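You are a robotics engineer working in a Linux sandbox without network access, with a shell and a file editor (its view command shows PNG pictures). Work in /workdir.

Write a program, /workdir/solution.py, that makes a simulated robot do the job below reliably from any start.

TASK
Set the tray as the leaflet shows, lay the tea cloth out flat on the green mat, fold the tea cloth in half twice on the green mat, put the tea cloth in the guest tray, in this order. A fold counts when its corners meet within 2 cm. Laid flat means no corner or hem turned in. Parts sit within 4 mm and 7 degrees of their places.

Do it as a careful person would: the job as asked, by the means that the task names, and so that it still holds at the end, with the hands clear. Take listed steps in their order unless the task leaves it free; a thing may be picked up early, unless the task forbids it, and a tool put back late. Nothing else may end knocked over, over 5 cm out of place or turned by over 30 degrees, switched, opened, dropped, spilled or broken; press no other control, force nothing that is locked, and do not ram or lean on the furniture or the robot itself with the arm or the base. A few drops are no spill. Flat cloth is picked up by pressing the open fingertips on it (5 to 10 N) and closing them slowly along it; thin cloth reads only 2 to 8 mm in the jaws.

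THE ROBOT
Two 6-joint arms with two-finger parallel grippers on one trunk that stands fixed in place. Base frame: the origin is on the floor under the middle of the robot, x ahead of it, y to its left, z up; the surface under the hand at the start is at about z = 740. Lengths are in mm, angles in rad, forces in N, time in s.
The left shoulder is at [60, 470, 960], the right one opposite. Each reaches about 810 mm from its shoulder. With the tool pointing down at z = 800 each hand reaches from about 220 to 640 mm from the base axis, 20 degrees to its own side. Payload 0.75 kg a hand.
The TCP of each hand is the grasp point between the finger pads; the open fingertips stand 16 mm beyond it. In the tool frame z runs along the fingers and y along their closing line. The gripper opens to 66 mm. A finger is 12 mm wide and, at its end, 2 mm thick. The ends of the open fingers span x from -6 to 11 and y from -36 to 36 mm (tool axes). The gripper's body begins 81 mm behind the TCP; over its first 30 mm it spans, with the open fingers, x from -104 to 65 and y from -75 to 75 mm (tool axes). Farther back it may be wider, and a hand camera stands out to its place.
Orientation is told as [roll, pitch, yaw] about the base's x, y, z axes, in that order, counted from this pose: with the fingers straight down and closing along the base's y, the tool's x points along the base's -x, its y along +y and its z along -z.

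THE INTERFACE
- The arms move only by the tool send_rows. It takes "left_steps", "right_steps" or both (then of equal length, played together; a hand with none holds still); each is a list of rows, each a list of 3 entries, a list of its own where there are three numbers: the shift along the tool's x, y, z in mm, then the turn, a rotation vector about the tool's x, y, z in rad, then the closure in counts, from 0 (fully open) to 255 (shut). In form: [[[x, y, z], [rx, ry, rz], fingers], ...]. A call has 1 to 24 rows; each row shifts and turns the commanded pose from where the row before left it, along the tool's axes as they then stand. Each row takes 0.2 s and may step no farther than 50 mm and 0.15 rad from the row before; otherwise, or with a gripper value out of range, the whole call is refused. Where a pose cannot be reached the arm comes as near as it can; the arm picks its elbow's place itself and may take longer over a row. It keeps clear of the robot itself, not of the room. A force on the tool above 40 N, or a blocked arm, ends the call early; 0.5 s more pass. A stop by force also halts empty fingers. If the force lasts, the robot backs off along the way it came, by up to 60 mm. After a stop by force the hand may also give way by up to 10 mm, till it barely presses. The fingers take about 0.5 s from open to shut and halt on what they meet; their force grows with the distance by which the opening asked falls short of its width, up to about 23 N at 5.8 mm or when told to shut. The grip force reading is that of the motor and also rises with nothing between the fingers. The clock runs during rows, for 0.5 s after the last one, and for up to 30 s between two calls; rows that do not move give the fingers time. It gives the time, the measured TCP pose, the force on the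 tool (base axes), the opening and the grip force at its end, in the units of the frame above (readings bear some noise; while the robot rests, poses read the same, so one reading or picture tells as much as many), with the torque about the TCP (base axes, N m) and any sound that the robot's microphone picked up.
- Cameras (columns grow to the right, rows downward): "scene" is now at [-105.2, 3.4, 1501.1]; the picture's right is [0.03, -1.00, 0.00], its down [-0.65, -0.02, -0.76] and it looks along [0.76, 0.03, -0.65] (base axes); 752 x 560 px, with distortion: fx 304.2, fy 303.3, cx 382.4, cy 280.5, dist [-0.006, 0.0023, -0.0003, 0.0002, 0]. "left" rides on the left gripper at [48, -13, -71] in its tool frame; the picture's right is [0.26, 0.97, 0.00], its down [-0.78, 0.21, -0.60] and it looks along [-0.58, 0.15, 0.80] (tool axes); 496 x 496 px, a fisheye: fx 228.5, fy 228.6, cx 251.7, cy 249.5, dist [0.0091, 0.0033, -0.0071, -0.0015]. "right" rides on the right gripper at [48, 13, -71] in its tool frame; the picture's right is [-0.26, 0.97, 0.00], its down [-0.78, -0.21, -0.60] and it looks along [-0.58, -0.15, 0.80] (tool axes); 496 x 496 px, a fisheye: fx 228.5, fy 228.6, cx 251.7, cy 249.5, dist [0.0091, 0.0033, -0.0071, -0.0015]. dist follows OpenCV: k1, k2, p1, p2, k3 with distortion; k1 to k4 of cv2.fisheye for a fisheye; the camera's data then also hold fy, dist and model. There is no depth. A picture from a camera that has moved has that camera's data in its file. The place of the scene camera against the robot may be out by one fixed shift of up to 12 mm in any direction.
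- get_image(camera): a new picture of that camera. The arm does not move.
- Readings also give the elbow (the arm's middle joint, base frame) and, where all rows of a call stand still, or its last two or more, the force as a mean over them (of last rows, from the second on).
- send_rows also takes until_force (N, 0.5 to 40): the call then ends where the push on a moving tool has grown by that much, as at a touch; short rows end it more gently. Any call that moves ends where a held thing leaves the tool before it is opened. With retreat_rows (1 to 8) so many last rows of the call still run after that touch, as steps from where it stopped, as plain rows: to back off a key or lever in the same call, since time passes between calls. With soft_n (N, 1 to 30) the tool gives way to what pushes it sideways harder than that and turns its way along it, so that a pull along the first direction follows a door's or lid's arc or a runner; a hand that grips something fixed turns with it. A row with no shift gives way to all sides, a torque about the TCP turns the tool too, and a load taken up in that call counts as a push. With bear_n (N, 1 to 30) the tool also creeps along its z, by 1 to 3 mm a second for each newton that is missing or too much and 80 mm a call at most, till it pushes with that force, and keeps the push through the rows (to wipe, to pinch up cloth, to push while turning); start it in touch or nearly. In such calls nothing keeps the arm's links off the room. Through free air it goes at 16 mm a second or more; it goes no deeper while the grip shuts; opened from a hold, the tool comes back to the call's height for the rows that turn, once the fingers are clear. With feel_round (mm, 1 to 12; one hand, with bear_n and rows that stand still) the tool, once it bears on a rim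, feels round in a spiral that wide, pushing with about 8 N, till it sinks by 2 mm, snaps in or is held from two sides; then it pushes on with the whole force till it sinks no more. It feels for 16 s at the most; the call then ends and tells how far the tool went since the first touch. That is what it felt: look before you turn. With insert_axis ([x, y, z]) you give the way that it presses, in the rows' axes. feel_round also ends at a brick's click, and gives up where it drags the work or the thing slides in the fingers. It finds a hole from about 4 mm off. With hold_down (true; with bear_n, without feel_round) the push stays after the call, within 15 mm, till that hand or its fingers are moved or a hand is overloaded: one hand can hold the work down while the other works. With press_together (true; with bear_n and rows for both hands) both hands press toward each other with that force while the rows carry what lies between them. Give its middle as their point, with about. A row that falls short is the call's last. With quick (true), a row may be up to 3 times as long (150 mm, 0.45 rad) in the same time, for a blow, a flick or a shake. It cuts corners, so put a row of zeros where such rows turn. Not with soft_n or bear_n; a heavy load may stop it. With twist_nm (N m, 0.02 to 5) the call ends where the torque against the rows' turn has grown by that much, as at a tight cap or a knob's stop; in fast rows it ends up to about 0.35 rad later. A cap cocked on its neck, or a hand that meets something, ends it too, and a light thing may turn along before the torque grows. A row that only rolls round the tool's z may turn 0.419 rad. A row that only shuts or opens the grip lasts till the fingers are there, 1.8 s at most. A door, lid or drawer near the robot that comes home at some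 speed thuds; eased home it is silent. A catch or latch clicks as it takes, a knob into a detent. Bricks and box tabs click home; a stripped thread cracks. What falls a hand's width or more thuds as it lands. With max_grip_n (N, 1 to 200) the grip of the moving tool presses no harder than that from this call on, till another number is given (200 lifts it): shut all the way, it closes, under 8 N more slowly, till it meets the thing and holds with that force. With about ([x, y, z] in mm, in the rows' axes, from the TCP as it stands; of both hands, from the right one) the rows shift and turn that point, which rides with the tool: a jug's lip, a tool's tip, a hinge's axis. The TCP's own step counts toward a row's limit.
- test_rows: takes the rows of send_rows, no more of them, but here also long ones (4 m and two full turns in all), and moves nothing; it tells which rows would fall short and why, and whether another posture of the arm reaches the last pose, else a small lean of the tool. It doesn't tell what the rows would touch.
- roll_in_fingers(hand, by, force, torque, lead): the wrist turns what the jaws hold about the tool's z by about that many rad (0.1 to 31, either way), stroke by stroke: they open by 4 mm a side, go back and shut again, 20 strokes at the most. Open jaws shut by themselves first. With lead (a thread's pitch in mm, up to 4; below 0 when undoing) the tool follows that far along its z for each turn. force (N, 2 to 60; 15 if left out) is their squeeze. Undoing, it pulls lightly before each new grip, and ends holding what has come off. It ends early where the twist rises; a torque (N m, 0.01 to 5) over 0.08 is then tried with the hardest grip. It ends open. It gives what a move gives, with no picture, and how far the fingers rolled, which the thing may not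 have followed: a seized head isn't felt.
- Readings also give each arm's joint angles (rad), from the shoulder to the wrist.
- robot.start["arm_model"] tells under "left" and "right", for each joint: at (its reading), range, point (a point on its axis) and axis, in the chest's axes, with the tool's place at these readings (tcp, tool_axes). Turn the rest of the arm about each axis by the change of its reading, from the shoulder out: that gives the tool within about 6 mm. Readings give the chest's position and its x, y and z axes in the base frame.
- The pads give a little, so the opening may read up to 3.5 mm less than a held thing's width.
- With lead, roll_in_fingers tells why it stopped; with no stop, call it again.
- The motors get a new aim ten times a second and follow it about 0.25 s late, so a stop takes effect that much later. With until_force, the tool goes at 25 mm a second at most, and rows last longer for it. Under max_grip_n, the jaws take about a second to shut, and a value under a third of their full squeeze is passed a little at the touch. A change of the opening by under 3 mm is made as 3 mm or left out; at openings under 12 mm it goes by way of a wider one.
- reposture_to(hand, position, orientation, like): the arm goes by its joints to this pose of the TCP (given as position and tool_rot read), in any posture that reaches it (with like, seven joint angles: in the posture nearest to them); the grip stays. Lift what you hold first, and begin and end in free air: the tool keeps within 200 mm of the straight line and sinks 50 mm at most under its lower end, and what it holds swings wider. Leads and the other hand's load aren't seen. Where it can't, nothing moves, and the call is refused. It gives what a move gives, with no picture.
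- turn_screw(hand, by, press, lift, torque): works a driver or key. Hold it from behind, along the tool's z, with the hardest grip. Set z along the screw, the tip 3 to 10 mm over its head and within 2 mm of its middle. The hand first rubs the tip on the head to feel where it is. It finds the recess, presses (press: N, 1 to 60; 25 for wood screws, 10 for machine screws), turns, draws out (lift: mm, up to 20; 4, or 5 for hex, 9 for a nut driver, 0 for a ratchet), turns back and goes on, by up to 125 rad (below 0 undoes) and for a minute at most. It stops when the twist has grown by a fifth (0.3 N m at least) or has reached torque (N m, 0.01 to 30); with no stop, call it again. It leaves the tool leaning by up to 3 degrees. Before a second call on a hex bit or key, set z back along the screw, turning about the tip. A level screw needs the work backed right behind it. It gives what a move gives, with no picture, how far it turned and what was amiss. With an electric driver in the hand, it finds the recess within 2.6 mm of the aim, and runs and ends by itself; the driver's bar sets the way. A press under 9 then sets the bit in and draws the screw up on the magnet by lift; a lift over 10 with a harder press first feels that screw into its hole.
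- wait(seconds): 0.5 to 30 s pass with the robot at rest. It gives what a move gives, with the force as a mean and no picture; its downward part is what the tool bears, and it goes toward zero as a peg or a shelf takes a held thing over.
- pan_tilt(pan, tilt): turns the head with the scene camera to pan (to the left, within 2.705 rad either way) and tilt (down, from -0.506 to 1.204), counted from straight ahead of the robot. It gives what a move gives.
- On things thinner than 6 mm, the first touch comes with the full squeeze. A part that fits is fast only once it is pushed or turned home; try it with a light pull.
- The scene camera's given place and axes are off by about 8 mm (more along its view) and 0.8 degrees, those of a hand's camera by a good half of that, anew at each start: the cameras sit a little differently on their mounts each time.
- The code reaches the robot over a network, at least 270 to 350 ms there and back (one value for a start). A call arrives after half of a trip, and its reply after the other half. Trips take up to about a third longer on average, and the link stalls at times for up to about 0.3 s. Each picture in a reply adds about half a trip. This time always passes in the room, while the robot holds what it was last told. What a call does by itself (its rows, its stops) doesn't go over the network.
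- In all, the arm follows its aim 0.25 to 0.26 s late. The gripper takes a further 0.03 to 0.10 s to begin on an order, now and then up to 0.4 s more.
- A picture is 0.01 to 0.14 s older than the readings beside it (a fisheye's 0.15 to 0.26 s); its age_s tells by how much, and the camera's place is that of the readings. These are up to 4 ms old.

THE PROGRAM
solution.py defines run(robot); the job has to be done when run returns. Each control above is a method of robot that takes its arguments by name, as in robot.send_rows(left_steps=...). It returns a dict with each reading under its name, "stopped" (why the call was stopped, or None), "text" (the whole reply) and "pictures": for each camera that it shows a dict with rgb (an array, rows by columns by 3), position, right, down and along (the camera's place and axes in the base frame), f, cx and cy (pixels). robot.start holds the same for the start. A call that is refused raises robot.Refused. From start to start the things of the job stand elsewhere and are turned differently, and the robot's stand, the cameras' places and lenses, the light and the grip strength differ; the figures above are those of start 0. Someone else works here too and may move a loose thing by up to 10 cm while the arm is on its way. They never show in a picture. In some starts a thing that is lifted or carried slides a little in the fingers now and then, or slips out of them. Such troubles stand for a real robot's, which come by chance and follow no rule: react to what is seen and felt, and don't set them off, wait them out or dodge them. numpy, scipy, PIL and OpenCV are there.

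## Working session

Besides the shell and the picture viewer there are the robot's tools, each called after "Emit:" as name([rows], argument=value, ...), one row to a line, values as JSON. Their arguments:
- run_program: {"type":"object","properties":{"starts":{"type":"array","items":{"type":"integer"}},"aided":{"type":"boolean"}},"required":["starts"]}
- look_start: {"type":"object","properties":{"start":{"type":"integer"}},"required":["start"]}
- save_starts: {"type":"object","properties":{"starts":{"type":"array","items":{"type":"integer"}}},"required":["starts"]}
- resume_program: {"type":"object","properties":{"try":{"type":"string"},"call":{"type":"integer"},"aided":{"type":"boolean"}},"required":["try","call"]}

Start 0 reads:
time: 0.0
left_position: [365.6, 335.9, 999.8]
left_tool_rot: [0.005, 0.01, -0.002]
left_contact_force: [-1.4, 0.0, 0.5]
left_ft_torque: [-0.04, 0.02, 0.02]
left_grip_width: 66.0
left_grasp_force: 0.0
left_joint angles: [0.414, -0.054, 0.0, 1.838, 0.0, 1.372, 0.41]
left_elbow: [99.1, 452.9, 1262.7]
right_position: [286.9, -13.8, 948.7]
right_tool_rot: [-0.014, 0.009, 0.005]
right_contact_force: [-0.4, -0.7, 0.0]
right_ft_torque: [0.02, -0.01, 0.01]
right_grip_width: 66.0
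right_grasp_force: 0.1
right_joint angles: [1.108, 0.579, 0.0, 1.091, 0.002, 1.487, 1.103]
right_elbow: [155.0, -278.0, 1178.0]
chest position: [0.1, -0.0, 959.9]
chest axes: [[1.0, 0.0, 0.0], [0.0, 1.0, 0.0], [0.0, 0.0, 1.0]]
head pan, tilt: [0.033, 0.705]
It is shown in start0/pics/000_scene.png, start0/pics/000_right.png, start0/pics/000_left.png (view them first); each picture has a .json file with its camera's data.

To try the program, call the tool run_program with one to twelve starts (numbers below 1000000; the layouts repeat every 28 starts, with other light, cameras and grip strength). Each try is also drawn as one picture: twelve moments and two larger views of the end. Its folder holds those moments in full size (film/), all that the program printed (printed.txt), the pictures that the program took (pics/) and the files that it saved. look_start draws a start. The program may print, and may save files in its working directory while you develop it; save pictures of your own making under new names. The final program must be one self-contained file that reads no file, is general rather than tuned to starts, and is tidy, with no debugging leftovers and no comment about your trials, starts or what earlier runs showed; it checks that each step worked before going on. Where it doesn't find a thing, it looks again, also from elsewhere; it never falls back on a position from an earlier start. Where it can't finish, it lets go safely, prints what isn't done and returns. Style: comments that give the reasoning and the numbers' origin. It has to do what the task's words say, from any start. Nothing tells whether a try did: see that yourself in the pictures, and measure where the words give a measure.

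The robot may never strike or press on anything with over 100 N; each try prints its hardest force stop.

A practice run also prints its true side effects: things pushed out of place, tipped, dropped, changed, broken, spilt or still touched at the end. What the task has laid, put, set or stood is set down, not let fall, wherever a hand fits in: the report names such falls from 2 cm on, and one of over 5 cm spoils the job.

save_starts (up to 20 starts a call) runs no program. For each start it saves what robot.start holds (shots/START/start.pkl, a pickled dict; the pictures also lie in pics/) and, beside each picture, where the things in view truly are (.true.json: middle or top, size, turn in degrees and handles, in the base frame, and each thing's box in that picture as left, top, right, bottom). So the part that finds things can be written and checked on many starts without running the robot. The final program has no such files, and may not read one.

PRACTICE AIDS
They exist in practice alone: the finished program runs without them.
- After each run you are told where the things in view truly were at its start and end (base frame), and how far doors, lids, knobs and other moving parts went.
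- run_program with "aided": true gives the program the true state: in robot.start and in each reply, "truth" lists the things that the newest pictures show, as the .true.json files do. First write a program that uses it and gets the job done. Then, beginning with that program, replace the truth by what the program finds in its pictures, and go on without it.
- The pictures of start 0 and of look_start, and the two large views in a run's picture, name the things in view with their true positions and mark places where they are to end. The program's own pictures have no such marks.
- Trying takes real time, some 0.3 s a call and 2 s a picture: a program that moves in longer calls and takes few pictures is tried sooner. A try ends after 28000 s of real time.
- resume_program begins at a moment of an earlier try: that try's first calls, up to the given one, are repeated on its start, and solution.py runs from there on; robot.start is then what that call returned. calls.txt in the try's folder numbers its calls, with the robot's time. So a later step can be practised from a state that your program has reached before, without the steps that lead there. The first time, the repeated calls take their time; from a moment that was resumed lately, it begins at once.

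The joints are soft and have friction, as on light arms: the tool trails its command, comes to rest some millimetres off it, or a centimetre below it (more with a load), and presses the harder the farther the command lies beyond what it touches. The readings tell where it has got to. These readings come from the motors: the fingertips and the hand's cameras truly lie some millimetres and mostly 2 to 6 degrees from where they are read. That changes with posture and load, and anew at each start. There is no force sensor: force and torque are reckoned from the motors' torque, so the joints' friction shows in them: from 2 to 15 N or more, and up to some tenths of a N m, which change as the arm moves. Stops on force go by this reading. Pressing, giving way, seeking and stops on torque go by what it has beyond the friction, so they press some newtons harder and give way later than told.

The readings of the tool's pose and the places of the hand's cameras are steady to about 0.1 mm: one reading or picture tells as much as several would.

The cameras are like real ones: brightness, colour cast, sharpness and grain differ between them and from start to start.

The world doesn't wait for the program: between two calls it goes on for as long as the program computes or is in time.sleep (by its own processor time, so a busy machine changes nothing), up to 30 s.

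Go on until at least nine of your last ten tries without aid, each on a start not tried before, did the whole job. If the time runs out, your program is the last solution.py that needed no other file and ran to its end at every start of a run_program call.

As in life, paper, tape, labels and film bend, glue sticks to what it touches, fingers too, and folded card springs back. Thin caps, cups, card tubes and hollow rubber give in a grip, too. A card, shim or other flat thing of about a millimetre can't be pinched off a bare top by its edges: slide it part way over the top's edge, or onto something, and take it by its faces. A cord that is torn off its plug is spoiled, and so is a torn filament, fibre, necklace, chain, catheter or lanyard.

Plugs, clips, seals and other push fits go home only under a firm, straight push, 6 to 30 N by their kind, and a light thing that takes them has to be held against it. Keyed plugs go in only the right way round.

```bash
cd /workdir; ls -laR . | head -60; nproc; free -g; python3 -c "import cv2, scipy, numpy; print(cv2.__version__, scipy.__version__, numpy.__version__)"; pip list 2>/dev/null
```

```text
.:
total 16
drwxr-xr-x  4 agent agent 4096 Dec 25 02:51 .
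drwxr-xr-x 22 root  root  4096 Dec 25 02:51 ..
drwxr-xr-x  2 agent agent 4096 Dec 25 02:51 pics
drwxr-xr-x  3 agent agent 4096 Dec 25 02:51 start0

./pics:
total 8
drwxr-xr-x 2 agent agent 4096 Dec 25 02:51 .
drwxr-xr-x 4 agent agent 4096 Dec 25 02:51 ..

./start0:
total 12
drwxr-xr-x 3 agent agent 4096 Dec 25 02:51 .
drwxr-xr-x 4 agent agent 4096 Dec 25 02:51 ..
drwxr-xr-x 2 agent agent 4096 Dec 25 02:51 pics

./start0/pics:
total 1076
drwxr-xr-x 2 agent agent   4096 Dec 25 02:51 .
drwxr-xr-x 3 agent agent   4096 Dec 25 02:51 ..
-rw-r--r-- 1 agent agent    273 Jan  1  1970 000_left.json
-rw-r--r-- 1 agent agent 330843 Jan  1  1970 000_left.png
-rw-r--r-- 1 agent agent    274 Jan  1  1970 000_right.json
-rw-r--r-- 1 agent agent 267754 Jan  1  1970 000_right.png
-rw-r--r-- 1 agent agent    272 Jan  1  1970 000_scene.json
-rw-r--r-- 1 agent agent 477723 Jan  1  1970 000_scene.png
2
               total        used        free      shared  buff/cache   available
Mem:               3           0           3           0           0           3
Swap:              0           0           0
4.12.0 1.16.1 2.3.5
```

View /workdir/start0/pics/000_scene.png

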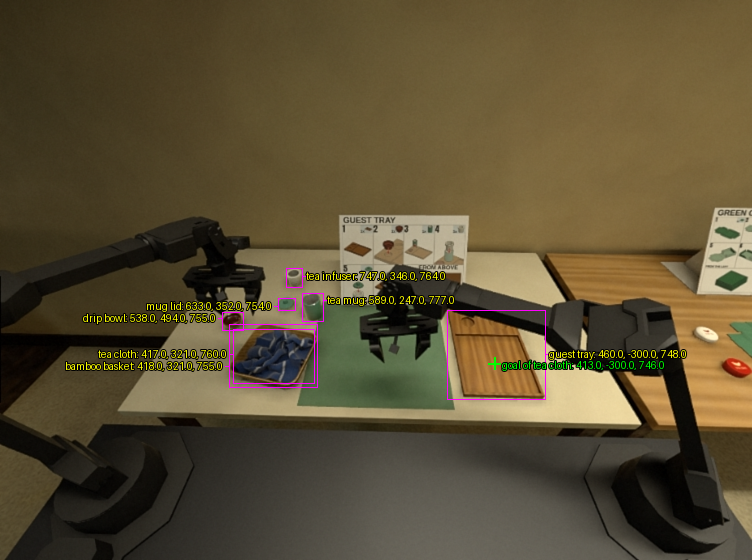

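View /workdir/start0/pics/000_right.png

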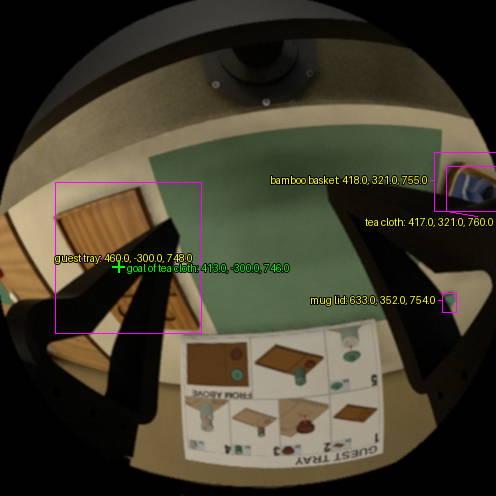

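View /workdir/start0/pics/000_left.png

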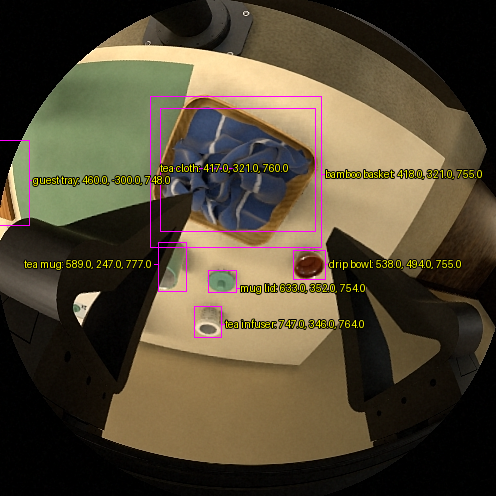

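Emit:
save_starts(starts=[0,1,2,3,4,5,6,7,8,9,10,11,12,13])

```text
shots/0: start.pkl, pics/000_scene.true.json, pics/000_right.true.json, pics/000_left.true.json
shots/1: start.pkl, pics/000_scene.true.json, pics/000_right.true.json, pics/000_left.true.json
shots/2: start.pkl, pics/000_scene.true.json, pics/000_right.true.json, pics/000_left.true.json
shots/3: start.pkl, pics/000_scene.true.json, pics/000_right.true.json, pics/000_left.true.json
shots/4: start.pkl, pics/000_scene.true.json, pics/000_right.true.json, pics/000_left.true.json
shots/5: start.pkl, pics/000_scene.true.json, pics/000_right.true.json, pics/000_left.true.json
shots/6: start.pkl, pics/000_scene.true.json, pics/000_right.true.json, pics/000_left.true.json
shots/7: start.pkl, pics/000_scene.true.json, pics/000_right.true.json, pics/000_left.true.json
shots/8: start.pkl, pics/000_scene.true.json, pics/000_right.true.json, pics/000_left.true.json
shots/9: start.pkl, pics/000_scene.true.json, pics/000_right.true.json, pics/000_left.true.json
shots/10: start.pkl, pics/000_scene.true.json, pics/000_right.true.json, pics/000_left.true.json
shots/11: start.pkl, pics/000_scene.true.json, pics/000_right.true.json, pics/000_left.true.json
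shots/12: start.pkl, pics/000_scene.true.json, pics/000_right.true.json, pics/000_left.true.json
shots/13: start.pkl, pics/000_scene.true.json, pics/000_right.true.json, pics/000_left.true.json
```

```bash
cd /workdir; cat start0/pics/*.json; ls -R shots | head -40
```

```text
{"position": [318.3, 322.8, 1070.8], "right": [-0.2537, 0.9673, 0.0084], "down": [0.7841, 0.2007, 0.5874], "along": [0.5665, 0.1556, -0.8093], "f": 228.5, "cx": 251.7, "cy": 249.5, "fy": 228.6, "dist": [0.0091, 0.0033, -0.0071, -0.0015], "model": "fisheye", "age_s": 0.186}{"position": [239.2, -1.5, 1020.1], "right": [0.2518, 0.9676, -0.0164], "down": [0.7826, -0.1937, 0.5916], "along": [0.5692, -0.1619, -0.8061], "f": 228.5, "cx": 251.7, "cy": 249.5, "fy": 228.6, "dist": [0.0091, 0.0033, -0.0071, -0.0015], "model": "fisheye", "age_s": 0.193}{"position": [-105.2, 3.4, 1501.1], "right": [0.0332, -0.9994, 0.0], "down": [-0.6479, -0.0215, -0.7614], "along": [0.761, 0.0253, -0.6483], "f": 304.2, "cx": 382.4, "cy": 280.5, "fy": 303.3, "dist": [-0.006, 0.0023, -0.0003, 0.0002, 0], "model": "radial", "age_s": 0.111}shots:
0
1
10
11
12
13
2
3
4
5
6
7
8
9

shots/0:
pics
start.pkl

shots/0/pics:
000_left.json
000_left.png
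000_left.true.json
000_right.json
000_right.png
000_right.true.json
000_scene.json
000_scene.png
000_scene.true.json

shots/1:
pics
start.pkl

shots/1/pics:
000_left.json
000_left.png
000_left.true.json
000_right.json
```

Emit:
save_starts(starts=[14,15,16,17,18,19,20,21,22,23,24,25,26,27])

```text
shots/14: start.pkl, pics/000_scene.true.json, pics/000_right.true.json, pics/000_left.true.json
shots/15: start.pkl, pics/000_scene.true.json, pics/000_right.true.json, pics/000_left.true.json
shots/16: start.pkl, pics/000_scene.true.json, pics/000_right.true.json, pics/000_left.true.json
shots/17: start.pkl, pics/000_scene.true.json, pics/000_right.true.json, pics/000_left.true.json
shots/18: start.pkl, pics/000_scene.true.json, pics/000_right.true.json, pics/000_left.true.json
shots/19: start.pkl, pics/000_scene.true.json, pics/000_right.true.json, pics/000_left.true.json
shots/20: start.pkl, pics/000_scene.true.json, pics/000_right.true.json, pics/000_left.true.json
shots/21: start.pkl, pics/000_scene.true.json, pics/000_right.true.json, pics/000_left.true.json
shots/22: start.pkl, pics/000_scene.true.json, pics/000_right.true.json, pics/000_left.true.json
shots/23: start.pkl, pics/000_scene.true.json, pics/000_right.true.json, pics/000_left.true.json
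shots/24: start.pkl, pics/000_scene.true.json, pics/000_right.true.json, pics/000_left.true.json
shots/25: start.pkl, pics/000_scene.true.json, pics/000_right.true.json, pics/000_left.true.json
shots/26: start.pkl, pics/000_scene.true.json, pics/000_right.true.json, pics/000_left.true.json
shots/27: start.pkl, pics/000_scene.true.json, pics/000_right.true.json, pics/000_left.true.json
```

```bash
cd /workdir; cat shots/0/pics/000_scene.true.json; echo; python3 -c "
import pickle
d=pickle.load(open('shots/0/start.pkl','rb'))
for k,v in d.items():
    if k=='pictures':
        for c,p in v.items(): print(c,{a:(b if a!='rgb' else b.shape) for a,b in p.items()})
    else: print(k,':',v)
"
```

```text
{"time_s": 0.0, "things": [{"name": "drip bowl", "centre": [538.0, 494.0, 755.0], "size": [56.0, 55.0, 30.0], "yaw": 112.0, "tilt": 0, "foot_top_z": [740.0, 770.0], "box": [222, 312, 243, 330]}, {"name": "tea mug", "centre": [589.0, 247.0, 777.0], "size": [56.0, 56.0, 74.0], "yaw": 169.0, "tilt": 0, "foot_top_z": [740.0, 814.0], "box": [302, 293, 323, 321]}, {"name": "tea infuser", "centre": [747.0, 346.0, 764.0], "size": [56.0, 56.0, 49.0], "yaw": 168.0, "tilt": 0, "foot_top_z": [740.0, 789.0], "box": [286, 268, 302, 287]}, {"name": "mug lid", "centre": [633.0, 352.0, 754.0], "size": [56.0, 56.0, 28.0], "yaw": -1.0, "tilt": 0, "foot_top_z": [740.0, 768.0], "box": [278, 298, 295, 310]}, {"name": "tea cloth", "centre": [417.0, 321.0, 760.0], "corners": [[331.0, 248.0, 749.0], [478.0, 221.0, 745.0], [513.0, 392.0, 745.0], [363.0, 422.0, 763.0]], "top_z": 791.0, "own_corners": [[359.0, 416.0, 750.0], [331.0, 248.0, 749.0], [463.0, 222.0, 745.0], [513.0, 392.0, 745.0]], "lies_open": 0.32, "box": [233, 329, 314, 383]}, {"name": "green mat", "top": [465.0, 30.0, 740.0], "size": [400.0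, 380.0], "yaw": -90.0}, {"name": "tray", "top": [413.0, -300.0, 746.0], "size": [190.0, 190.0], "yaw": -90.0}, {"name": "bamboo basket", "centre": [418.0, 321.0, 755.0], "size": [200.0, 180.0, 30.0], "yaw": -102.0, "tilt": 0, "foot_top_z": [740.0, 770.0], "box": [229, 324, 317, 387]}, {"name": "guest tray", "centre": [460.0, -300.0, 748.0], "size": [300.0, 206.0, 16.0], "yaw": 180.0, "tilt": 0, "foot_top_z": [740.0, 756.0], "box": [447, 310, 545, 399]}]}
stopped : None
text : time: 0.0
left_position: [365.6, 335.9, 999.8]
left_tool_rot: [0.005, 0.01, -0.002]
left_contact_force: [-1.4, 0.0, 0.5]
left_ft_torque: [-0.04, 0.02, 0.02]
left_grip_width: 66.0
left_grasp_force: 0.0
left_joint angles: [0.414, -0.054, 0.0, 1.838, 0.0, 1.372, 0.41]
left_elbow: [99.1, 452.9, 1262.7]
right_position: [286.9, -13.8, 948.7]
right_tool_rot: [-0.014, 0.009, 0.005]
right_contact_force: [-0.4, -0.7, 0.0]
right_ft_torque: [0.02, -0.01, 0.01]
right_grip_width: 66.0
right_grasp_force: 0.1
right_joint angles: [1.108, 0.579, 0.0, 1.091, 0.002, 1.487, 1.103]
right_elbow: [155.0, -278.0, 1178.0]
chest position: [0.1, -0.0, 959.9]
chest axes: [[1.0, 0.0, 0.0], [0.0, 1.0, 0.0], [0.0, 0.0, 1.0]]
head pan, tilt: [0.033, 0.705]
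time : 0.0
left_position : [365.6, 335.9, 999.8]
left_tool_rot : [0.005, 0.01, -0.002]
left_contact_force : [-1.4, 0.0, 0.5]
left_ft_torque : [-0.04, 0.02, 0.02]
left_grip_width : 66.0
left_grasp_force : 0.0
left_joint angles : [0.414, -0.054, 0.0, 1.838, 0.0, 1.372, 0.41]
left_elbow : [99.1, 452.9, 1262.7]
right_position : [286.9, -13.8, 948.7]
right_tool_rot : [-0.014, 0.009, 0.005]
right_contact_force : [-0.4, -0.7, 0.0]
right_ft_torque : [0.02, -0.01, 0.01]
right_grip_width : 66.0
right_grasp_force : 0.1
right_joint angles : [1.108, 0.579, 0.0, 1.091, 0.002, 1.487, 1.103]
right_elbow : [155.0, -278.0, 1178.0]
chest position : [0.1, -0.0, 959.9]
chest axes : [[1.0, 0.0, 0.0], [0.0, 1.0, 0.0], [0.0, 0.0, 1.0]]
head pan, tilt : [0.033, 0.705]
scene {'position': array([-105.2,    3.4, 1501.1]), 'right': array([ 0.0332, -0.9994,  0.    ]), 'down': array([-0.6479, -0.0215, -0.7614]), 'along': array([ 0.761 ,  0.0253, -0.6483]), 'f': 304.2, 'cx': 382.4, 'cy': 280.5, 'fy': 303.3, 'dist': array([-0.006 ,  0.0023, -0.0003,  0.0002,  0.    ]), 'model': 'radial', 'age_s': 0.111, 'rgb': (560, 752, 3)}
right {'position': array([ 239.2,   -1.5, 1020.1]), 'right': array([ 0.2518,  0.9676, -0.0164]), 'down': array([ 0.7826, -0.1937,  0.5916]), 'along': array([ 0.5692, -0.1619, -0.8061]), 'f': 228.5, 'cx': 251.7, 'cy': 249.5, 'fy': 228.6, 'dist': array([ 0.0091,  0.0033, -0.0071, -0.0015]), 'model': 'fisheye', 'age_s': 0.193, 'rgb': (496, 496, 3)}
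left {'position': array([ 318.3,  322.8, 1070.8]), 'right': array([-0.2537,  0.9673,  0.0084]), 'down': array([0.7841, 0.2007, 0.5874]), 'along': array([ 0.5665,  0.1556, -0.8093]), 'f': 228.5, 'cx': 251.7, 'cy': 249.5, 'fy': 228.6, 'dist': array([ 0.0091,  0.0033, -0.0071, -0.0015]), 'model': 'fisheye', 'age_s': 0.186, 'rgb': (496, 496, 3)}
arm_model : {'left': {'at': [0.41312, -0.05498, 0.0, 1.83836, 0.00017, 1.37113, 0.41033], 'range': [[-3.05433, 3.05433], [-1.81514, 1.22173], [0.0, 0.0], [0.03491, 3.10669], [-3.05433, 3.05433], [-1.8326, 2.19911], [-3.05433, 3.05433]], 'point': [[60.0, 470.0, -48.0], [60.0, 470.0, 0.0], [60.0, 470.0, 0.0], [99.4, 452.7, 302.8], [278.4, 374.2, 260.6], [367.9, 335.0, 239.5], [366.7, 335.5, 134.8]], 'axis': [[0.0, 0.0, -1.0], [0.4015, 0.9158, 0.0], [0.0, 0.0, 0.0], [0.4015, 0.9158, 0.0], [-0.8952, 0.3925, 0.2111], [0.4015, 0.9159, -0.0002], [0.012, -0.0051, 0.9999]], 'slides': [False, False, False, False, False, False, False], 'tcp': [365.6, 336.0, 39.8], 'tool_axes': [[-0.9999, 0.0019, 0.0113], [0.002, 1.0, 0.0051], [-0.0112, 0.0051, -0.9999]]}, 'right': {'at': [1.10898, 0.58015, 0.0, 1.09101, 0.00157, 1.48702, 1.1034], 'range': [[-3.05433, 3.05433], [-1.81514, 1.22173], [0.0, 0.0], [0.03491, 3.10669], [-3.05433, 3.05433], [-1.8326, 2.19911], [-3.05433, 3.05433]], 'point': [[60.0, -470.0, -48.0], [60.0, -470.0, 0.0], [60.0, -470.0, 0.0], [155.5, -278.2, 218.3], [244.1, -100.0, 198.2], [288.5, -11.0, 188.2], [287.5, -12.4, 83.5]], 'axis': [[0.0, 0.0, 1.0], [-0.8952, 0.4456, 0.0], [0.0, 0.0, 0.0], [-0.8952, 0.4456, 0.0], [0.4433, 0.8907, -0.1002], [-0.8952, 0.4457, 0.0016], [-0.0088, -0.0141, -0.9999]], 'slides': [False, False, False, False, False, False, False], 'tcp': [286.8, -13.8, -11.5], 'tool_axes': [[-1.0, -0.0046, 0.0081], [-0.0047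, 0.9999, -0.014], [-0.008, -0.0141, -0.9999]]}}
```

```bash
cd /workdir; cat > lsall.py <<'E'
import json,pickle
for s in range(28):
    d=pickle.load(open(f'shots/{s}/start.pkl','rb'))
    T={}
    for c in ['scene','left','right']:
        for t in json.load(open(f'shots/{s}/pics/000_{c}.true.json'))['things']: T.setdefault(t['name'],t)
    print('==',s,d['left_position'],d['right_position'],d['chest position'],d['head pan, tilt'])
    for n,t in T.items():
        print('   ',n,{k:v for k,v in t.items() if k not in('name','box','corners','tilt')})
E
python3 lsall.py | cut -c1-260 | head -150
```

```text
== 0 [365.6, 335.9, 999.8] [286.9, -13.8, 948.7] [0.1, -0.0, 959.9] [0.033, 0.705]
    drip bowl {'centre': [538.0, 494.0, 755.0], 'size': [56.0, 55.0, 30.0], 'yaw': 112.0, 'foot_top_z': [740.0, 770.0]}
    tea mug {'centre': [589.0, 247.0, 777.0], 'size': [56.0, 56.0, 74.0], 'yaw': 169.0, 'foot_top_z': [740.0, 814.0]}
    tea infuser {'centre': [747.0, 346.0, 764.0], 'size': [56.0, 56.0, 49.0], 'yaw': 168.0, 'foot_top_z': [740.0, 789.0]}
    mug lid {'centre': [633.0, 352.0, 754.0], 'size': [56.0, 56.0, 28.0], 'yaw': -1.0, 'foot_top_z': [740.0, 768.0]}
    tea cloth {'centre': [417.0, 321.0, 760.0], 'top_z': 791.0, 'own_corners': [[359.0, 416.0, 750.0], [331.0, 248.0, 749.0], [463.0, 222.0, 745.0], [513.0, 392.0, 745.0]], 'lies_open': 0.32}
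    green mat {'top': [465.0, 30.0, 740.0], 'size': [400.0, 380.0], 'yaw': -90.0}
    tray {'top': [413.0, -300.0, 746.0], 'size': [190.0, 190.0], 'yaw': -90.0}
    bamboo basket {'centre': [418.0, 321.0, 755.0], 'size': [200.0, 180.0, 30.0], 'yaw': -102.0, 'foot_top_z': [740.0, 770.0]}
    guest tray {'centre': [460.0, -300.0, 748.0], 'size': [300.0, 206.0, 16.0], 'yaw': 180.0, 'foot_top_z': [740.0, 756.0]}
== 1 [428.4, 338.8, 971.2] [281.2, -64.2, 1074.1] [0.1, 0.0, 960.0] [-0.166, 1.087]
    drip bowl {'centre': [536.0, 140.0, 755.0], 'size': [56.0, 55.0, 30.0], 'yaw': -33.0, 'foot_top_z': [740.0, 770.0]}
    tea mug {'centre': [731.0, 277.0, 777.0], 'size': [56.0, 56.0, 74.0], 'yaw': 37.0, 'foot_top_z': [740.0, 814.0]}
    tea infuser {'centre': [547.0, 336.0, 764.0], 'size': [56.0, 56.0, 49.0], 'yaw': -108.0, 'foot_top_z': [740.0, 789.0]}
    mug lid {'centre': [690.0, 407.0, 754.0], 'size': [56.0, 56.0, 28.0], 'yaw': 83.0, 'foot_top_z': [740.0, 768.0]}
    tea cloth {'centre': [384.0, 235.0, 760.0], 'top_z': 791.0, 'own_corners': [[303.0, 311.0, 750.0], [321.0, 142.0, 749.0], [456.0, 152.0, 745.0], [458.0, 329.0, 745.0]], 'lies_open': 0.32}
    green mat {'top': [465.0, -70.0, 740.0], 'size': [400.0, 380.0], 'yaw': -90.0}
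    tray {'top': [413.0, -400.0, 746.0], 'size': [190.0, 190.0], 'yaw': -90.0}
    bamboo basket {'centre': [386.0, 236.0, 755.0], 'size': [200.0, 180.0, 30.0], 'yaw': -86.0, 'foot_top_z': [740.0, 770.0]}
== 2 [326.7, 318.8, 1002.0] [287.9, -15.2, 1045.2] [-0.0, 0.0, 960.0] [0.084, 0.944]
    drip bowl {'centre': [573.0, 312.0, 755.0], 'size': [56.0, 55.0, 30.0], 'yaw': -35.0, 'foot_top_z': [740.0, 770.0]}
    tea mug {'centre': [638.0, 443.0, 777.0], 'size': [56.0, 56.0, 74.0], 'yaw': 71.0, 'foot_top_z': [740.0, 814.0]}
    tea infuser {'centre': [712.0, 342.0, 764.0], 'size': [56.0, 56.0, 49.0], 'yaw': 13.0, 'foot_top_z': [740.0, 789.0]}
    mug lid {'centre': [548.0, 469.0, 754.0], 'size': [56.0, 56.0, 28.0], 'yaw': -72.0, 'foot_top_z': [740.0, 768.0]}
    tea cloth {'centre': [367.0, 293.0, 760.0], 'top_z': 791.0, 'own_corners': [[287.0, 369.0, 750.0], [302.0, 200.0, 749.0], [437.0, 209.0, 745.0], [442.0, 386.0, 745.0]], 'lies_open': 0.32}
    green mat {'top': [415.0, 80.0, 740.0], 'size': [400.0, 380.0], 'yaw': -90.0}
    tray {'top': [363.0, -250.0, 746.0], 'size': [190.0, 190.0], 'yaw': -90.0}
    bamboo basket {'centre': [368.0, 294.0, 755.0], 'size': [200.0, 180.0, 30.0], 'yaw': -87.0, 'foot_top_z': [740.0, 770.0]}
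    guest tray {'centre': [410.0, -250.0, 748.0], 'size': [300.0, 206.0, 16.0], 'yaw': -180.0, 'foot_top_z': [740.0, 756.0]}
== 3 [338.5, 244.5, 1078.5] [338.6, -96.1, 1001.8] [0.1, 0.0, 960.1] [-0.016, 0.757]
    drip bowl {'centre': [553.0, 397.0, 755.0], 'size': [56.0, 55.0, 30.0], 'yaw': 155.0, 'foot_top_z': [740.0, 770.0]}
    tea mug {'centre': [676.0, 148.0, 777.0], 'size': [56.0, 56.0, 74.0], 'yaw': 90.0, 'foot_top_z': [740.0, 814.0]}
    tea infuser {'centre': [548.0, 145.0, 764.0], 'size': [56.0, 56.0, 49.0], 'yaw': -12.0, 'foot_top_z': [740.0, 789.0]}
    mug lid {'centre': [628.0, 264.0, 754.0], 'size': [56.0, 56.0, 28.0], 'yaw': 179.0, 'foot_top_z': [740.0, 768.0]}
    tea cloth {'centre': [368.0, 229.0, 760.0], 'top_z': 791.0, 'own_corners': [[285.0, 303.0, 750.0], [307.0, 134.0, 749.0], [441.0, 147.0, 745.0], [439.0, 325.0, 745.0]], 'lies_open': 0.32}
    green mat {'top': [465.0, -70.0, 740.0], 'size': [400.0, 380.0], 'yaw': -90.0}
    tray {'top': [413.0, -400.0, 746.0], 'size': [190.0, 190.0], 'yaw': -90.0}
    bamboo basket {'centre': [369.0, 230.0, 755.0], 'size': [200.0, 180.0, 30.0], 'yaw': -85.0, 'foot_top_z': [740.0, 770.0]}
    guest tray {'centre': [460.0, -400.0, 748.0], 'size': [300.0, 206.0, 16.0], 'yaw': 180.0, 'foot_top_z': [740.0, 756.0]}
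== 4 [466.2, 355.8, 1023.8] [396.6, -126.6, 969.5] [-0.2, 0.1, 960.1] [-0.168, 0.801]
    drip bowl {'centre': [659.0, 155.0, 755.0], 'size': [56.0, 55.0, 30.0], 'yaw': 97.0, 'foot_top_z': [740.0, 770.0]}
    tea mug {'centre': [549.0, 310.0, 777.0], 'size': [56.0, 56.0, 74.0], 'yaw': -140.0, 'foot_top_z': [740.0, 814.0]}
    tea infuser {'centre': [487.0, 432.0, 764.0], 'size': [56.0, 56.0, 49.0], 'yaw': -38.0, 'foot_top_z': [740.0, 789.0]}
    mug lid {'centre': [682.0, 267.0, 754.0], 'size': [56.0, 56.0, 28.0], 'yaw': -170.0, 'foot_top_z': [740.0, 768.0]}
    tea cloth {'centre': [384.0, 255.0, 760.0], 'top_z': 791.0, 'own_corners': [[317.0, 343.0, 750.0], [305.0, 174.0, 749.0], [440.0, 161.0, 745.0], [472.0, 335.0, 745.0]], 'lies_open': 0.32}
    green mat {'top': [465.0, -70.0, 740.0], 'size': [400.0, 380.0], 'yaw': -90.0}
    tray {'top': [413.0, -400.0, 746.0], 'size': [190.0, 190.0], 'yaw': -90.0}
    bamboo basket {'centre': [385.0, 255.0, 755.0], 'size': [200.0, 180.0, 30.0], 'yaw': -96.0, 'foot_top_z': [740.0, 770.0]}
    guest tray {'centre': [460.0, -400.0, 748.0], 'size': [300.0, 206.0, 16.0], 'yaw': 180.0, 'foot_top_z': [740.0, 756.0]}
    guest tray leaflet {'centre': [794.0, -163.0, 873.0], 'size': [420.0, 193.0, 265.0], 'yaw': -89.0, 'foot_top_z': [740.0, 1005.0]}
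== 5 [353.0, 223.4, 1066.9] [346.0, -68.3, 1001.1] [-0.2, 0.0, 960.0] [-0.061, 0.81]
    drip bowl {'centre': [585.0, 190.0, 755.0], 'size': [56.0, 55.0, 30.0], 'yaw': -99.0, 'foot_top_z': [740.0, 770.0]}
    tea mug {'centre': [694.0, 234.0, 777.0], 'size': [56.0, 56.0, 74.0], 'yaw': 73.0, 'foot_top_z': [740.0, 814.0]}
    tea infuser {'centre': [677.0, 322.0, 764.0], 'size': [56.0, 56.0, 49.0], 'yaw': 81.0, 'foot_top_z': [740.0, 789.0]}
    mug lid {'centre': [451.0, 430.0, 754.0], 'size': [56.0, 56.0, 28.0], 'yaw': 91.0, 'foot_top_z': [740.0, 768.0]}
    tea cloth {'centre': [373.0, 207.0, 760.0], 'top_z': 791.0, 'own_corners': [[292.0, 282.0, 750.0], [309.0, 113.0, 749.0], [443.0, 122.0, 745.0], [447.0, 300.0, 745.0]], 'lies_open': 0.32}
    green mat {'top': [465.0, -70.0, 740.0], 'size': [400.0, 380.0], 'yaw': -90.0}
    tray {'top': [413.0, -400.0, 746.0], 'size': [190.0, 190.0], 'yaw': -90.0}
    bamboo basket {'centre': [374.0, 207.0, 755.0], 'size': [200.0, 180.0, 30.0], 'yaw': -87.0, 'foot_top_z': [740.0, 770.0]}
    guest tray {'centre': [460.0, -400.0, 748.0], 'size': [300.0, 206.0, 16.0], 'yaw': -180.0, 'foot_top_z': [740.0, 756.0]}
== 6 [393.2, 342.7, 1003.8] [288.0, -15.5, 1072.3] [-0.1, -0.0, 960.0] [0.091, 0.927]
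    drip bowl {'centre': [599.0, 381.0, 755.0], 'size': [56.0, 55.0, 30.0], 'yaw': -79.0, 'foot_top_z': [740.0, 770.0]}
    tea mug {'centre': [684.0, 438.0, 777.0], 'size': [56.0, 56.0, 74.0], 'yaw': -30.0, 'foot_top_z': [740.0, 814.0]}
    tea infuser {'centre': [620.0, 255.0, 764.0], 'size': [56.0, 56.0, 49.0], 'yaw': -86.0, 'foot_top_z': [740.0, 789.0]}
    mug lid {'centre': [545.0, 245.0, 754.0], 'size': [56.0, 56.0, 28.0], 'yaw': 177.0, 'foot_top_z': [740.0, 768.0]}
    tea cloth {'centre': [382.0, 272.0, 760.0], 'top_z': 791.0, 'own_corners': [[328.0, 369.0, 750.0], [292.0, 203.0, 749.0], [423.0, 171.0, 745.0], [481.0, 338.0, 745.0]], 'lies_open': 0.32}
    green mat {'top': [465.0, 30.0, 740.0], 'size': [400.0, 380.0], 'yaw': -90.0}
    tray {'top': [413.0, -300.0, 746.0], 'size': [190.0, 190.0], 'yaw': -90.0}
    bamboo basket {'centre': [383.0, 272.0, 755.0], 'size': [200.0, 180.0, 30.0], 'yaw': -105.0, 'foot_top_z': [740.0, 770.0]}
== 7 [292.8, 746.8, 1002.2] [337.4, -99.8, 999.5] [0.1, -0.1, 959.8] [0.028, 1.068]
    drip bowl {'centre': [593.0, 142.0, 755.0], 'size': [56.0, 55.0, 30.0], 'yaw': 101.0, 'foot_top_z': [740.0, 770.0]}
    tea mug {'centre': [664.0, 329.0, 777.0], 'size': [56.0, 56.0, 74.0], 'yaw': -117.0, 'foot_top_z': [740.0, 814.0]}
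    tea infuser {'centre': [692.0, 202.0, 764.0], 'size': [56.0, 56.0, 49.0], 'yaw': -79.0, 'foot_top_z': [740.0, 789.0]}
    mug lid {'centre': [588.0, 232.0, 754.0], 'size': [56.0, 56.0, 28.0], 'yaw': 9.0, 'foot_top_z': [740.0, 768.0]}
    tea cloth {'centre': [436.0, 280.0, 760.0], 'top_z': 791.0, 'own_corners': [[367.0, 367.0, 750.0], [358.0, 197.0, 749.0], [493.0, 186.0, 745.0], [523.0, 361.0, 745.0]], 'lies_open': 0.32}
    green mat {'top': [515.0, -70.0, 740.0], 'size': [400.0, 380.0], 'yaw': -90.0}
    tray {'top': [463.0, -400.0, 746.0], 'size': [190.0, 190.0], 'yaw': -90.0}
    guest tray {'centre': [510.0, -400.0, 748.0], 'size': [300.0, 206.0, 16.0], 'yaw': 180.0, 'foot_top_z': [740.0, 756.0]}
== 8 [361.5, 276.9, 973.5] [337.0, -101.0, 974.1] [0.2, 0.0, 959.9] [-0.047, 0.805]
    drip bowl {'centre': [688.0, 400.0, 755.0], 'size': [56.0, 55.0, 30.0], 'yaw': 149.0, 'foot_top_z': [740.0, 770.0]}
    tea mug {'centre': [639.0, 197.0, 777.0], 'size': [56.0, 56.0, 74.0], 'yaw': -136.0, 'foot_top_z': [740.0, 814.0]}
    tea infuser {'centre': [722.0, 298.0, 764.0], 'size': [56.0, 56.0, 49.0], 'yaw': -75.0, 'foot_top_z': [740.0, 789.0]}
    mug lid {'centre': [509.0, 395.0, 754.0], 'size': [56.0, 56.0, 28.0], 'yaw': -118.0, 'foot_top_z': [740.0, 768.0]}
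    tea cloth {'centre': [381.0, 159.0, 760.0], 'top_z': 791.0, 'own_corners': [[287.0, 217.0, 750.0], [337.0, 55.0, 749.0], [467.0, 91.0, 745.0], [435.0, 265.0, 745.0]], 'lies_open': 0.32}
    green mat {'top': [465.0, -70.0, 740.0], 'size': [400.0, 380.0], 'yaw': -90.0}
    tray {'top': [413.0, -400.0, 746.0], 'size': [190.0, 190.0], 'yaw': -90.0}
    bamboo basket {'centre': [382.0, 160.0, 755.0], 'size': [200.0, 180.0, 30.0], 'yaw': -75.0, 'foot_top_z': [740.0, 770.0]}
    guest tray {'centre': [460.0, -400.0, 748.0], 'size': [300.0, 206.0, 16.0], 'yaw': 180.0, 'foot_top_z': [740.0, 756.0]}
== 9 [421.2, 354.4, 1049.9] [288.2, -10.4, 1054.8] [-0.0, -0.1, 960.0] [0.072, 1.021]
    drip bowl {'centre': [526.0, 368.0, 755.0], 'size': [56.0, 55.0, 30.0], 'yaw': 5.0, 'foot_top_z': [740.0, 770.0]}
    tea mug {'centre': [691.0, 249.0, 777.0], 'size': [56.0, 56.0, 74.0], 'yaw': 165.0, 'foot_top_z': [740.0, 814.0]}
    tea infuser {'centre': [639.0, 360.0, 764.0], 'size': [56.0, 56.0, 49.0], 'yaw': 148.0, 'foot_top_z': [740.0, 789.0]}
    mug lid {'centre': [521.0, 493.0, 754.0], 'size': [56.0, 56.0, 28.0], 'yaw': 139.0, 'foot_top_z': [740.0, 768.0]}
    tea cloth {'centre': [376.0, 328.0, 760.0], 'top_z': 791.0, 'own_corners': [[295.0, 403.0, 750.0], [313.0, 234.0, 749.0], [448.0, 244.0, 745.0], [450.0, 422.0, 745.0]], 'lies_open': 0.33}
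    green mat {'top': [465.0, 30.0, 740.0], 'size': [400.0, 380.0], 'yaw': -90.0}
    tray {'top': [413.0, -300.0, 746.0], 'size': [190.0, 190.0], 'yaw': -90.0}
    bamboo basket {'centre': [378.0, 328.0, 755.0], 'size': [200.0, 180.0, 30.0], 'yaw': -86.0, 'foot_top_z': [740.0, 770.0]}
== 10 [403.2, 311.9, 1064.8] [287.3, -18.7, 1013.1] [-0.1, 0.1, 959.8] [0.023, 0.848]
    drip bowl {'centre': [519.0, 467.0, 755.0], 'size': [56.0, 55.0, 30.0], 'yaw': -16.0, 'foot_top_z': [740.0, 770.0]}
    tea mug {'centre': [593.0, 157.0, 777.0], 'size': [56.0, 56.0, 74.0], 'yaw': -140.0, 'foot_top_z': [740.0, 814.0]}
    tea infuser {'centre': [598.0, 364.0, 764.0], 'size': [56.0, 56.0, 49.0], 'yaw': 37.0, 'foot_top_z': [740.0, 789.0]}
    mug lid {'centre': [761.0, 400.0, 754.0], 'size': [56.0, 56.0, 28.0], 'yaw': -138.0, 'foot_top_z': [740.0, 768.0]}
    tea cloth {'centre': [400.0, 280.0, 760.0], 'top_z': 791.0, 'own_corners': [[373.0, 387.0, 750.0], [295.0, 236.0, 749.0], [413.0, 171.0, 745.0], [513.0, 318.0, 745.0]], 'lies_open': 0.32}
    green mat {'top': [465.0, 30.0, 740.0], 'size': [400.0, 380.0], 'yaw': -90.0}
    tray {'top': [413.0, -300.0, 746.0], 'size': [190.0, 190.0], 'yaw': -90.0}
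    bamboo basket {'centre': [401.0, 279.0, 755.0], 'size': [200.0, 180.0, 30.0], 'yaw': -120.0, 'foot_top_z': [740.0, 770.0]}
    guest tray {'centre': [460.0, -300.0, 748.0], 'size': [300.0, 206.0, 16.0], 'yaw': 180.0, 'foot_top_z': [740.0, 756.0]}
== 11 [430.4, 248.2, 989.5] [343.2, -79.6, 987.9] [-0.1, 0.0, 960.0] [-0.251, 0.93]
    drip bowl {'centre': [723.0, 344.0, 755.0], 'size': [56.0, 55.0, 30.0], 'yaw': 81.0, 'foot_top_z': [740.0, 770.0]}
    tea mug {'centre': [667.0, 259.0, 777.0], 'size': [56.0, 56.0, 74.0], 'yaw': -24.0, 'foot_top_z': [740.0, 814.0]}
    tea infuser {'centre': [546.0, 242.0, 764.0], 'size': [56.0, 56.0, 49.0], 'yaw': 86.0, 'foot_top_z': [740.0, 789.0]}
    mug lid {'centre': [548.0, 343.0, 754.0], 'size': [56.0, 56.0, 28.0], 'yaw': -177.0, 'foot_top_z': [740.0, 768.0]}
    tea cloth {'centre': [393.0, 220.0, 760.0], 'top_z': 791.0, 'own_corners': [[330.0, 311.0, 750.0], [310.0, 142.0, 749.0], [444.0, 122.0, 745.0], [485.0, 295.0, 745.0]], 'lies_open': 0.32}
    green mat {'top': [465.0, -70.0, 740.0], 'size': [400.0, 380.0], 'yaw': -90.0}
    tray {'top': [413.0, -400.0, 746.0], 'size': [190.0, 190.0], 'yaw': -90.0}
    bamboo basket {'centre': [394.0, 220.0, 755.0], 'size': [200.0, 180.0, 30.0], 'yaw': -99.0, 'foot_top_z': [740.0, 770.0]}
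    guest tray leaflet {'centre': [690.0, -36.0, 873.0], 'size': [420.0, 193.0, 265.0], 'yaw': -94.0, 'foot_top_z': [740.0, 1005.0]}
    guest tray {'centre': [460.0, -400.0, 748.0], 'size': [300.0, 206.0, 16.0], 'yaw': -180.0, 'foot_top_z': [740.0, 756.0]}
== 12 [354.4, 221.7, 1053.7] [276.7, -80.4, 1039.2] [-0.0, -0.0, 960.0] [-0.08, 1.018]
    drip bowl {'centre': [565.0, 144.0, 755.0], 'size': [56.0, 55.0, 30.0], 'yaw': -19.0, 'foot_top_z': [740.0, 770.0]}
    tea mug {'centre': [646.0, 233.0, 777.0], 'size': [56.0, 56.0, 74.0], 'yaw': 179.0, 'foot_top_z': [740.0, 814.0]}
    tea infuser {'centre': [653.0, 365.0, 764.0], 'size': [56.0, 56.0, 49.0], 'yaw': 67.0, 'foot_top_z': [740.0, 789.0]}
    mug lid {'centre': [536.0, 233.0, 754.0], 'size': [56.0, 56.0, 28.0], 'yaw': 150.0, 'foot_top_z': [740.0, 768.0]}
    tea cloth {'centre': [372.0, 201.0, 760.0], 'top_z': 791.0, 'own_corners': [[291.0, 276.0, 750.0], [309.0, 107.0, 749.0], [444.0, 118.0, 745.0], [445.0, 295.0, 745.0]], 'lies_open': 0.32}
    green mat {'top': [465.0, -70.0, 740.0], 'size': [400.0, 380.0], 'yaw': -90.0}
    tray {'top': [413.0, -400.0, 746.0], 'size': [190.0, 190.0], 'yaw': -90.0}
    bamboo basket {'centre': [373.0, 202.0, 755.0], 'size': [200.0, 180.0, 30.0], 'yaw': -86.0, 'foot_top_z': [740.0, 770.0]}
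== 13 [373.6, 184.8, 995.9] [348.2, -56.0, 981.4] [0.1, 0.2, 960.1] [0.031, 1.031]
    drip bowl {'centre': [574.0, 242.0, 755.0], 'size': [56.0, 55.0, 30.0], 'yaw': -98.0, 'foot_top_z': [740.0, 770.0]}
    tea mug {'centre': [583.0, 157.0, 777.0], 'size': [56.0, 56.0, 74.0], 'yaw': 78.0, 'foot_top_z': [740.0, 814.0]}
    tea infuser {'centre': [699.0, 277.0, 764.0], 'size': [56.0, 56.0, 49.0], 'yaw': 127.0, 'foot_top_z': [740.0, 789.0]}
    mug lid {'centre': [551.0, 337.0, 754.0], 'size': [56.0, 56.0, 28.0], 'yaw': -94.0, 'foot_top_z': [740.0, 768.0]}
    tea cloth {'centre': [378.0, 234.0, 760.0], 'top_z': 791.0, 'own_corners': [[297.0, 309.0, 750.0], [314.0, 140.0, 749.0], [449.0, 150.0, 745.0], [452.0, 327.0, 745.0]], 'lies_open': 0.32}
    green mat {'top': [465.0, -70.0, 740.0], 'size': [400.0, 380.0], 'yaw': -90.0}
    tray {'top': [413.0, -400.0, 746.0], 'size': [190.0, 190.0], 'yaw': -90.0}
    bamboo basket {'centre': [379.0, 234.0, 755.0], 'size': [200.0, 180.0, 30.0], 'yaw': -86.0, 'foot_top_z': [740.0, 770.0]}
    guest tray {'centre': [460.0, -400.0, 748.0], 'size': [300.0, 206.0, 16.0], 'yaw': -180.0, 'foot_top_z': [740.0, 756.0]}
== 14 [378.0, 256.4, 1038.3] [285.3, -43.1, 1073.6] [-0.0, 0.1, 959.9] [-0.075, 0.777]
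    drip bowl {'centre': [545.0, 394.0, 755.0], 'size': [56.0, 55.0, 30.0], 'yaw': 175.0, 'foot_top_z': [740.0, 770.0]}
    tea mug {'centre': [604.0, 204.0, 777.0], 'size': [56.0, 56.0, 74.0], 'yaw': -75.0, 'foot_top_z': [740.0, 814.0]}
    tea infuser {'centre': [726.0, 281.0, 764.0], 'size': [56.0, 56.0, 49.0], 'yaw': 142.0, 'foot_top_z': [740.0, 789.0]}
    mug lid {'centre': [609.0, 306.0, 754.0], 'size': [56.0, 56.0, 28.0], 'yaw': -152.0, 'foot_top_z': [740.0, 768.0]}
    tea cloth {'centre': [392.0, 307.0, 760.0], 'top_z': 791.0, 'own_corners': [[312.0, 383.0, 750.0], [327.0, 214.0, 749.0], [462.0, 222.0, 745.0], [467.0, 399.0, 745.0]], 'lies_open': 0.32}
    green mat {'top': [465.0, -70.0, 740.0], 'size': [400.0, 380.0], 'yaw': -90.0}
    tray {'top': [413.0, -400.0, 746.0], 'size': [190.0, 190.0], 'yaw': -90.0}
    bamboo basket {'centre': [394.0, 307.0, 755.0], 'size': [200.0, 180.0, 30.0], 'yaw': -87.0, 'foot_top_z': [740.0, 770.0]}
== 15 [367.8, 197.3, 1000.4] [275.6, -85.9, 1074.7] [-0.0, -0.2, 960.1] [-0.164, 0.988]
    drip bowl {'centre': [635.0, 261.0, 755.0], 'size': [56.0, 55.0, 30.0], 'yaw': -1.0, 'foot_top_z': [740.0, 770.0]}
    tea mug {'centre': [575.0, 130.0, 777.0], 'size': [56.0, 56.0, 74.0], 'yaw': 51.0, 'foot_top_z': [740.0, 814.0]}
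    tea infuser {'centre': [479.0, 59.0, 764.0], 'size': [56.0, 56.0, 49.0], 'yaw': -107.0, 'foot_top_z': [740.0, 789.0]}
```

```bash
cd /workdir; mkdir -p v; python3 -c "
from PIL import Image
for k in range(0,28,12):
    W=Image.new('RGB',(3*620,4*380))
    for i,s in enumerate(range(k,min(k+12,28))):
        im=Image.open(f'shots/{s}/pics/000_scene.png').crop((170,180,580,430)).resize((620,380),Image.LANCZOS)
        W.paste(im,((i%3)*620,(i//3)*380))
    W.save(f'v/all{k}.png')
"
```

```text
(no output)
```

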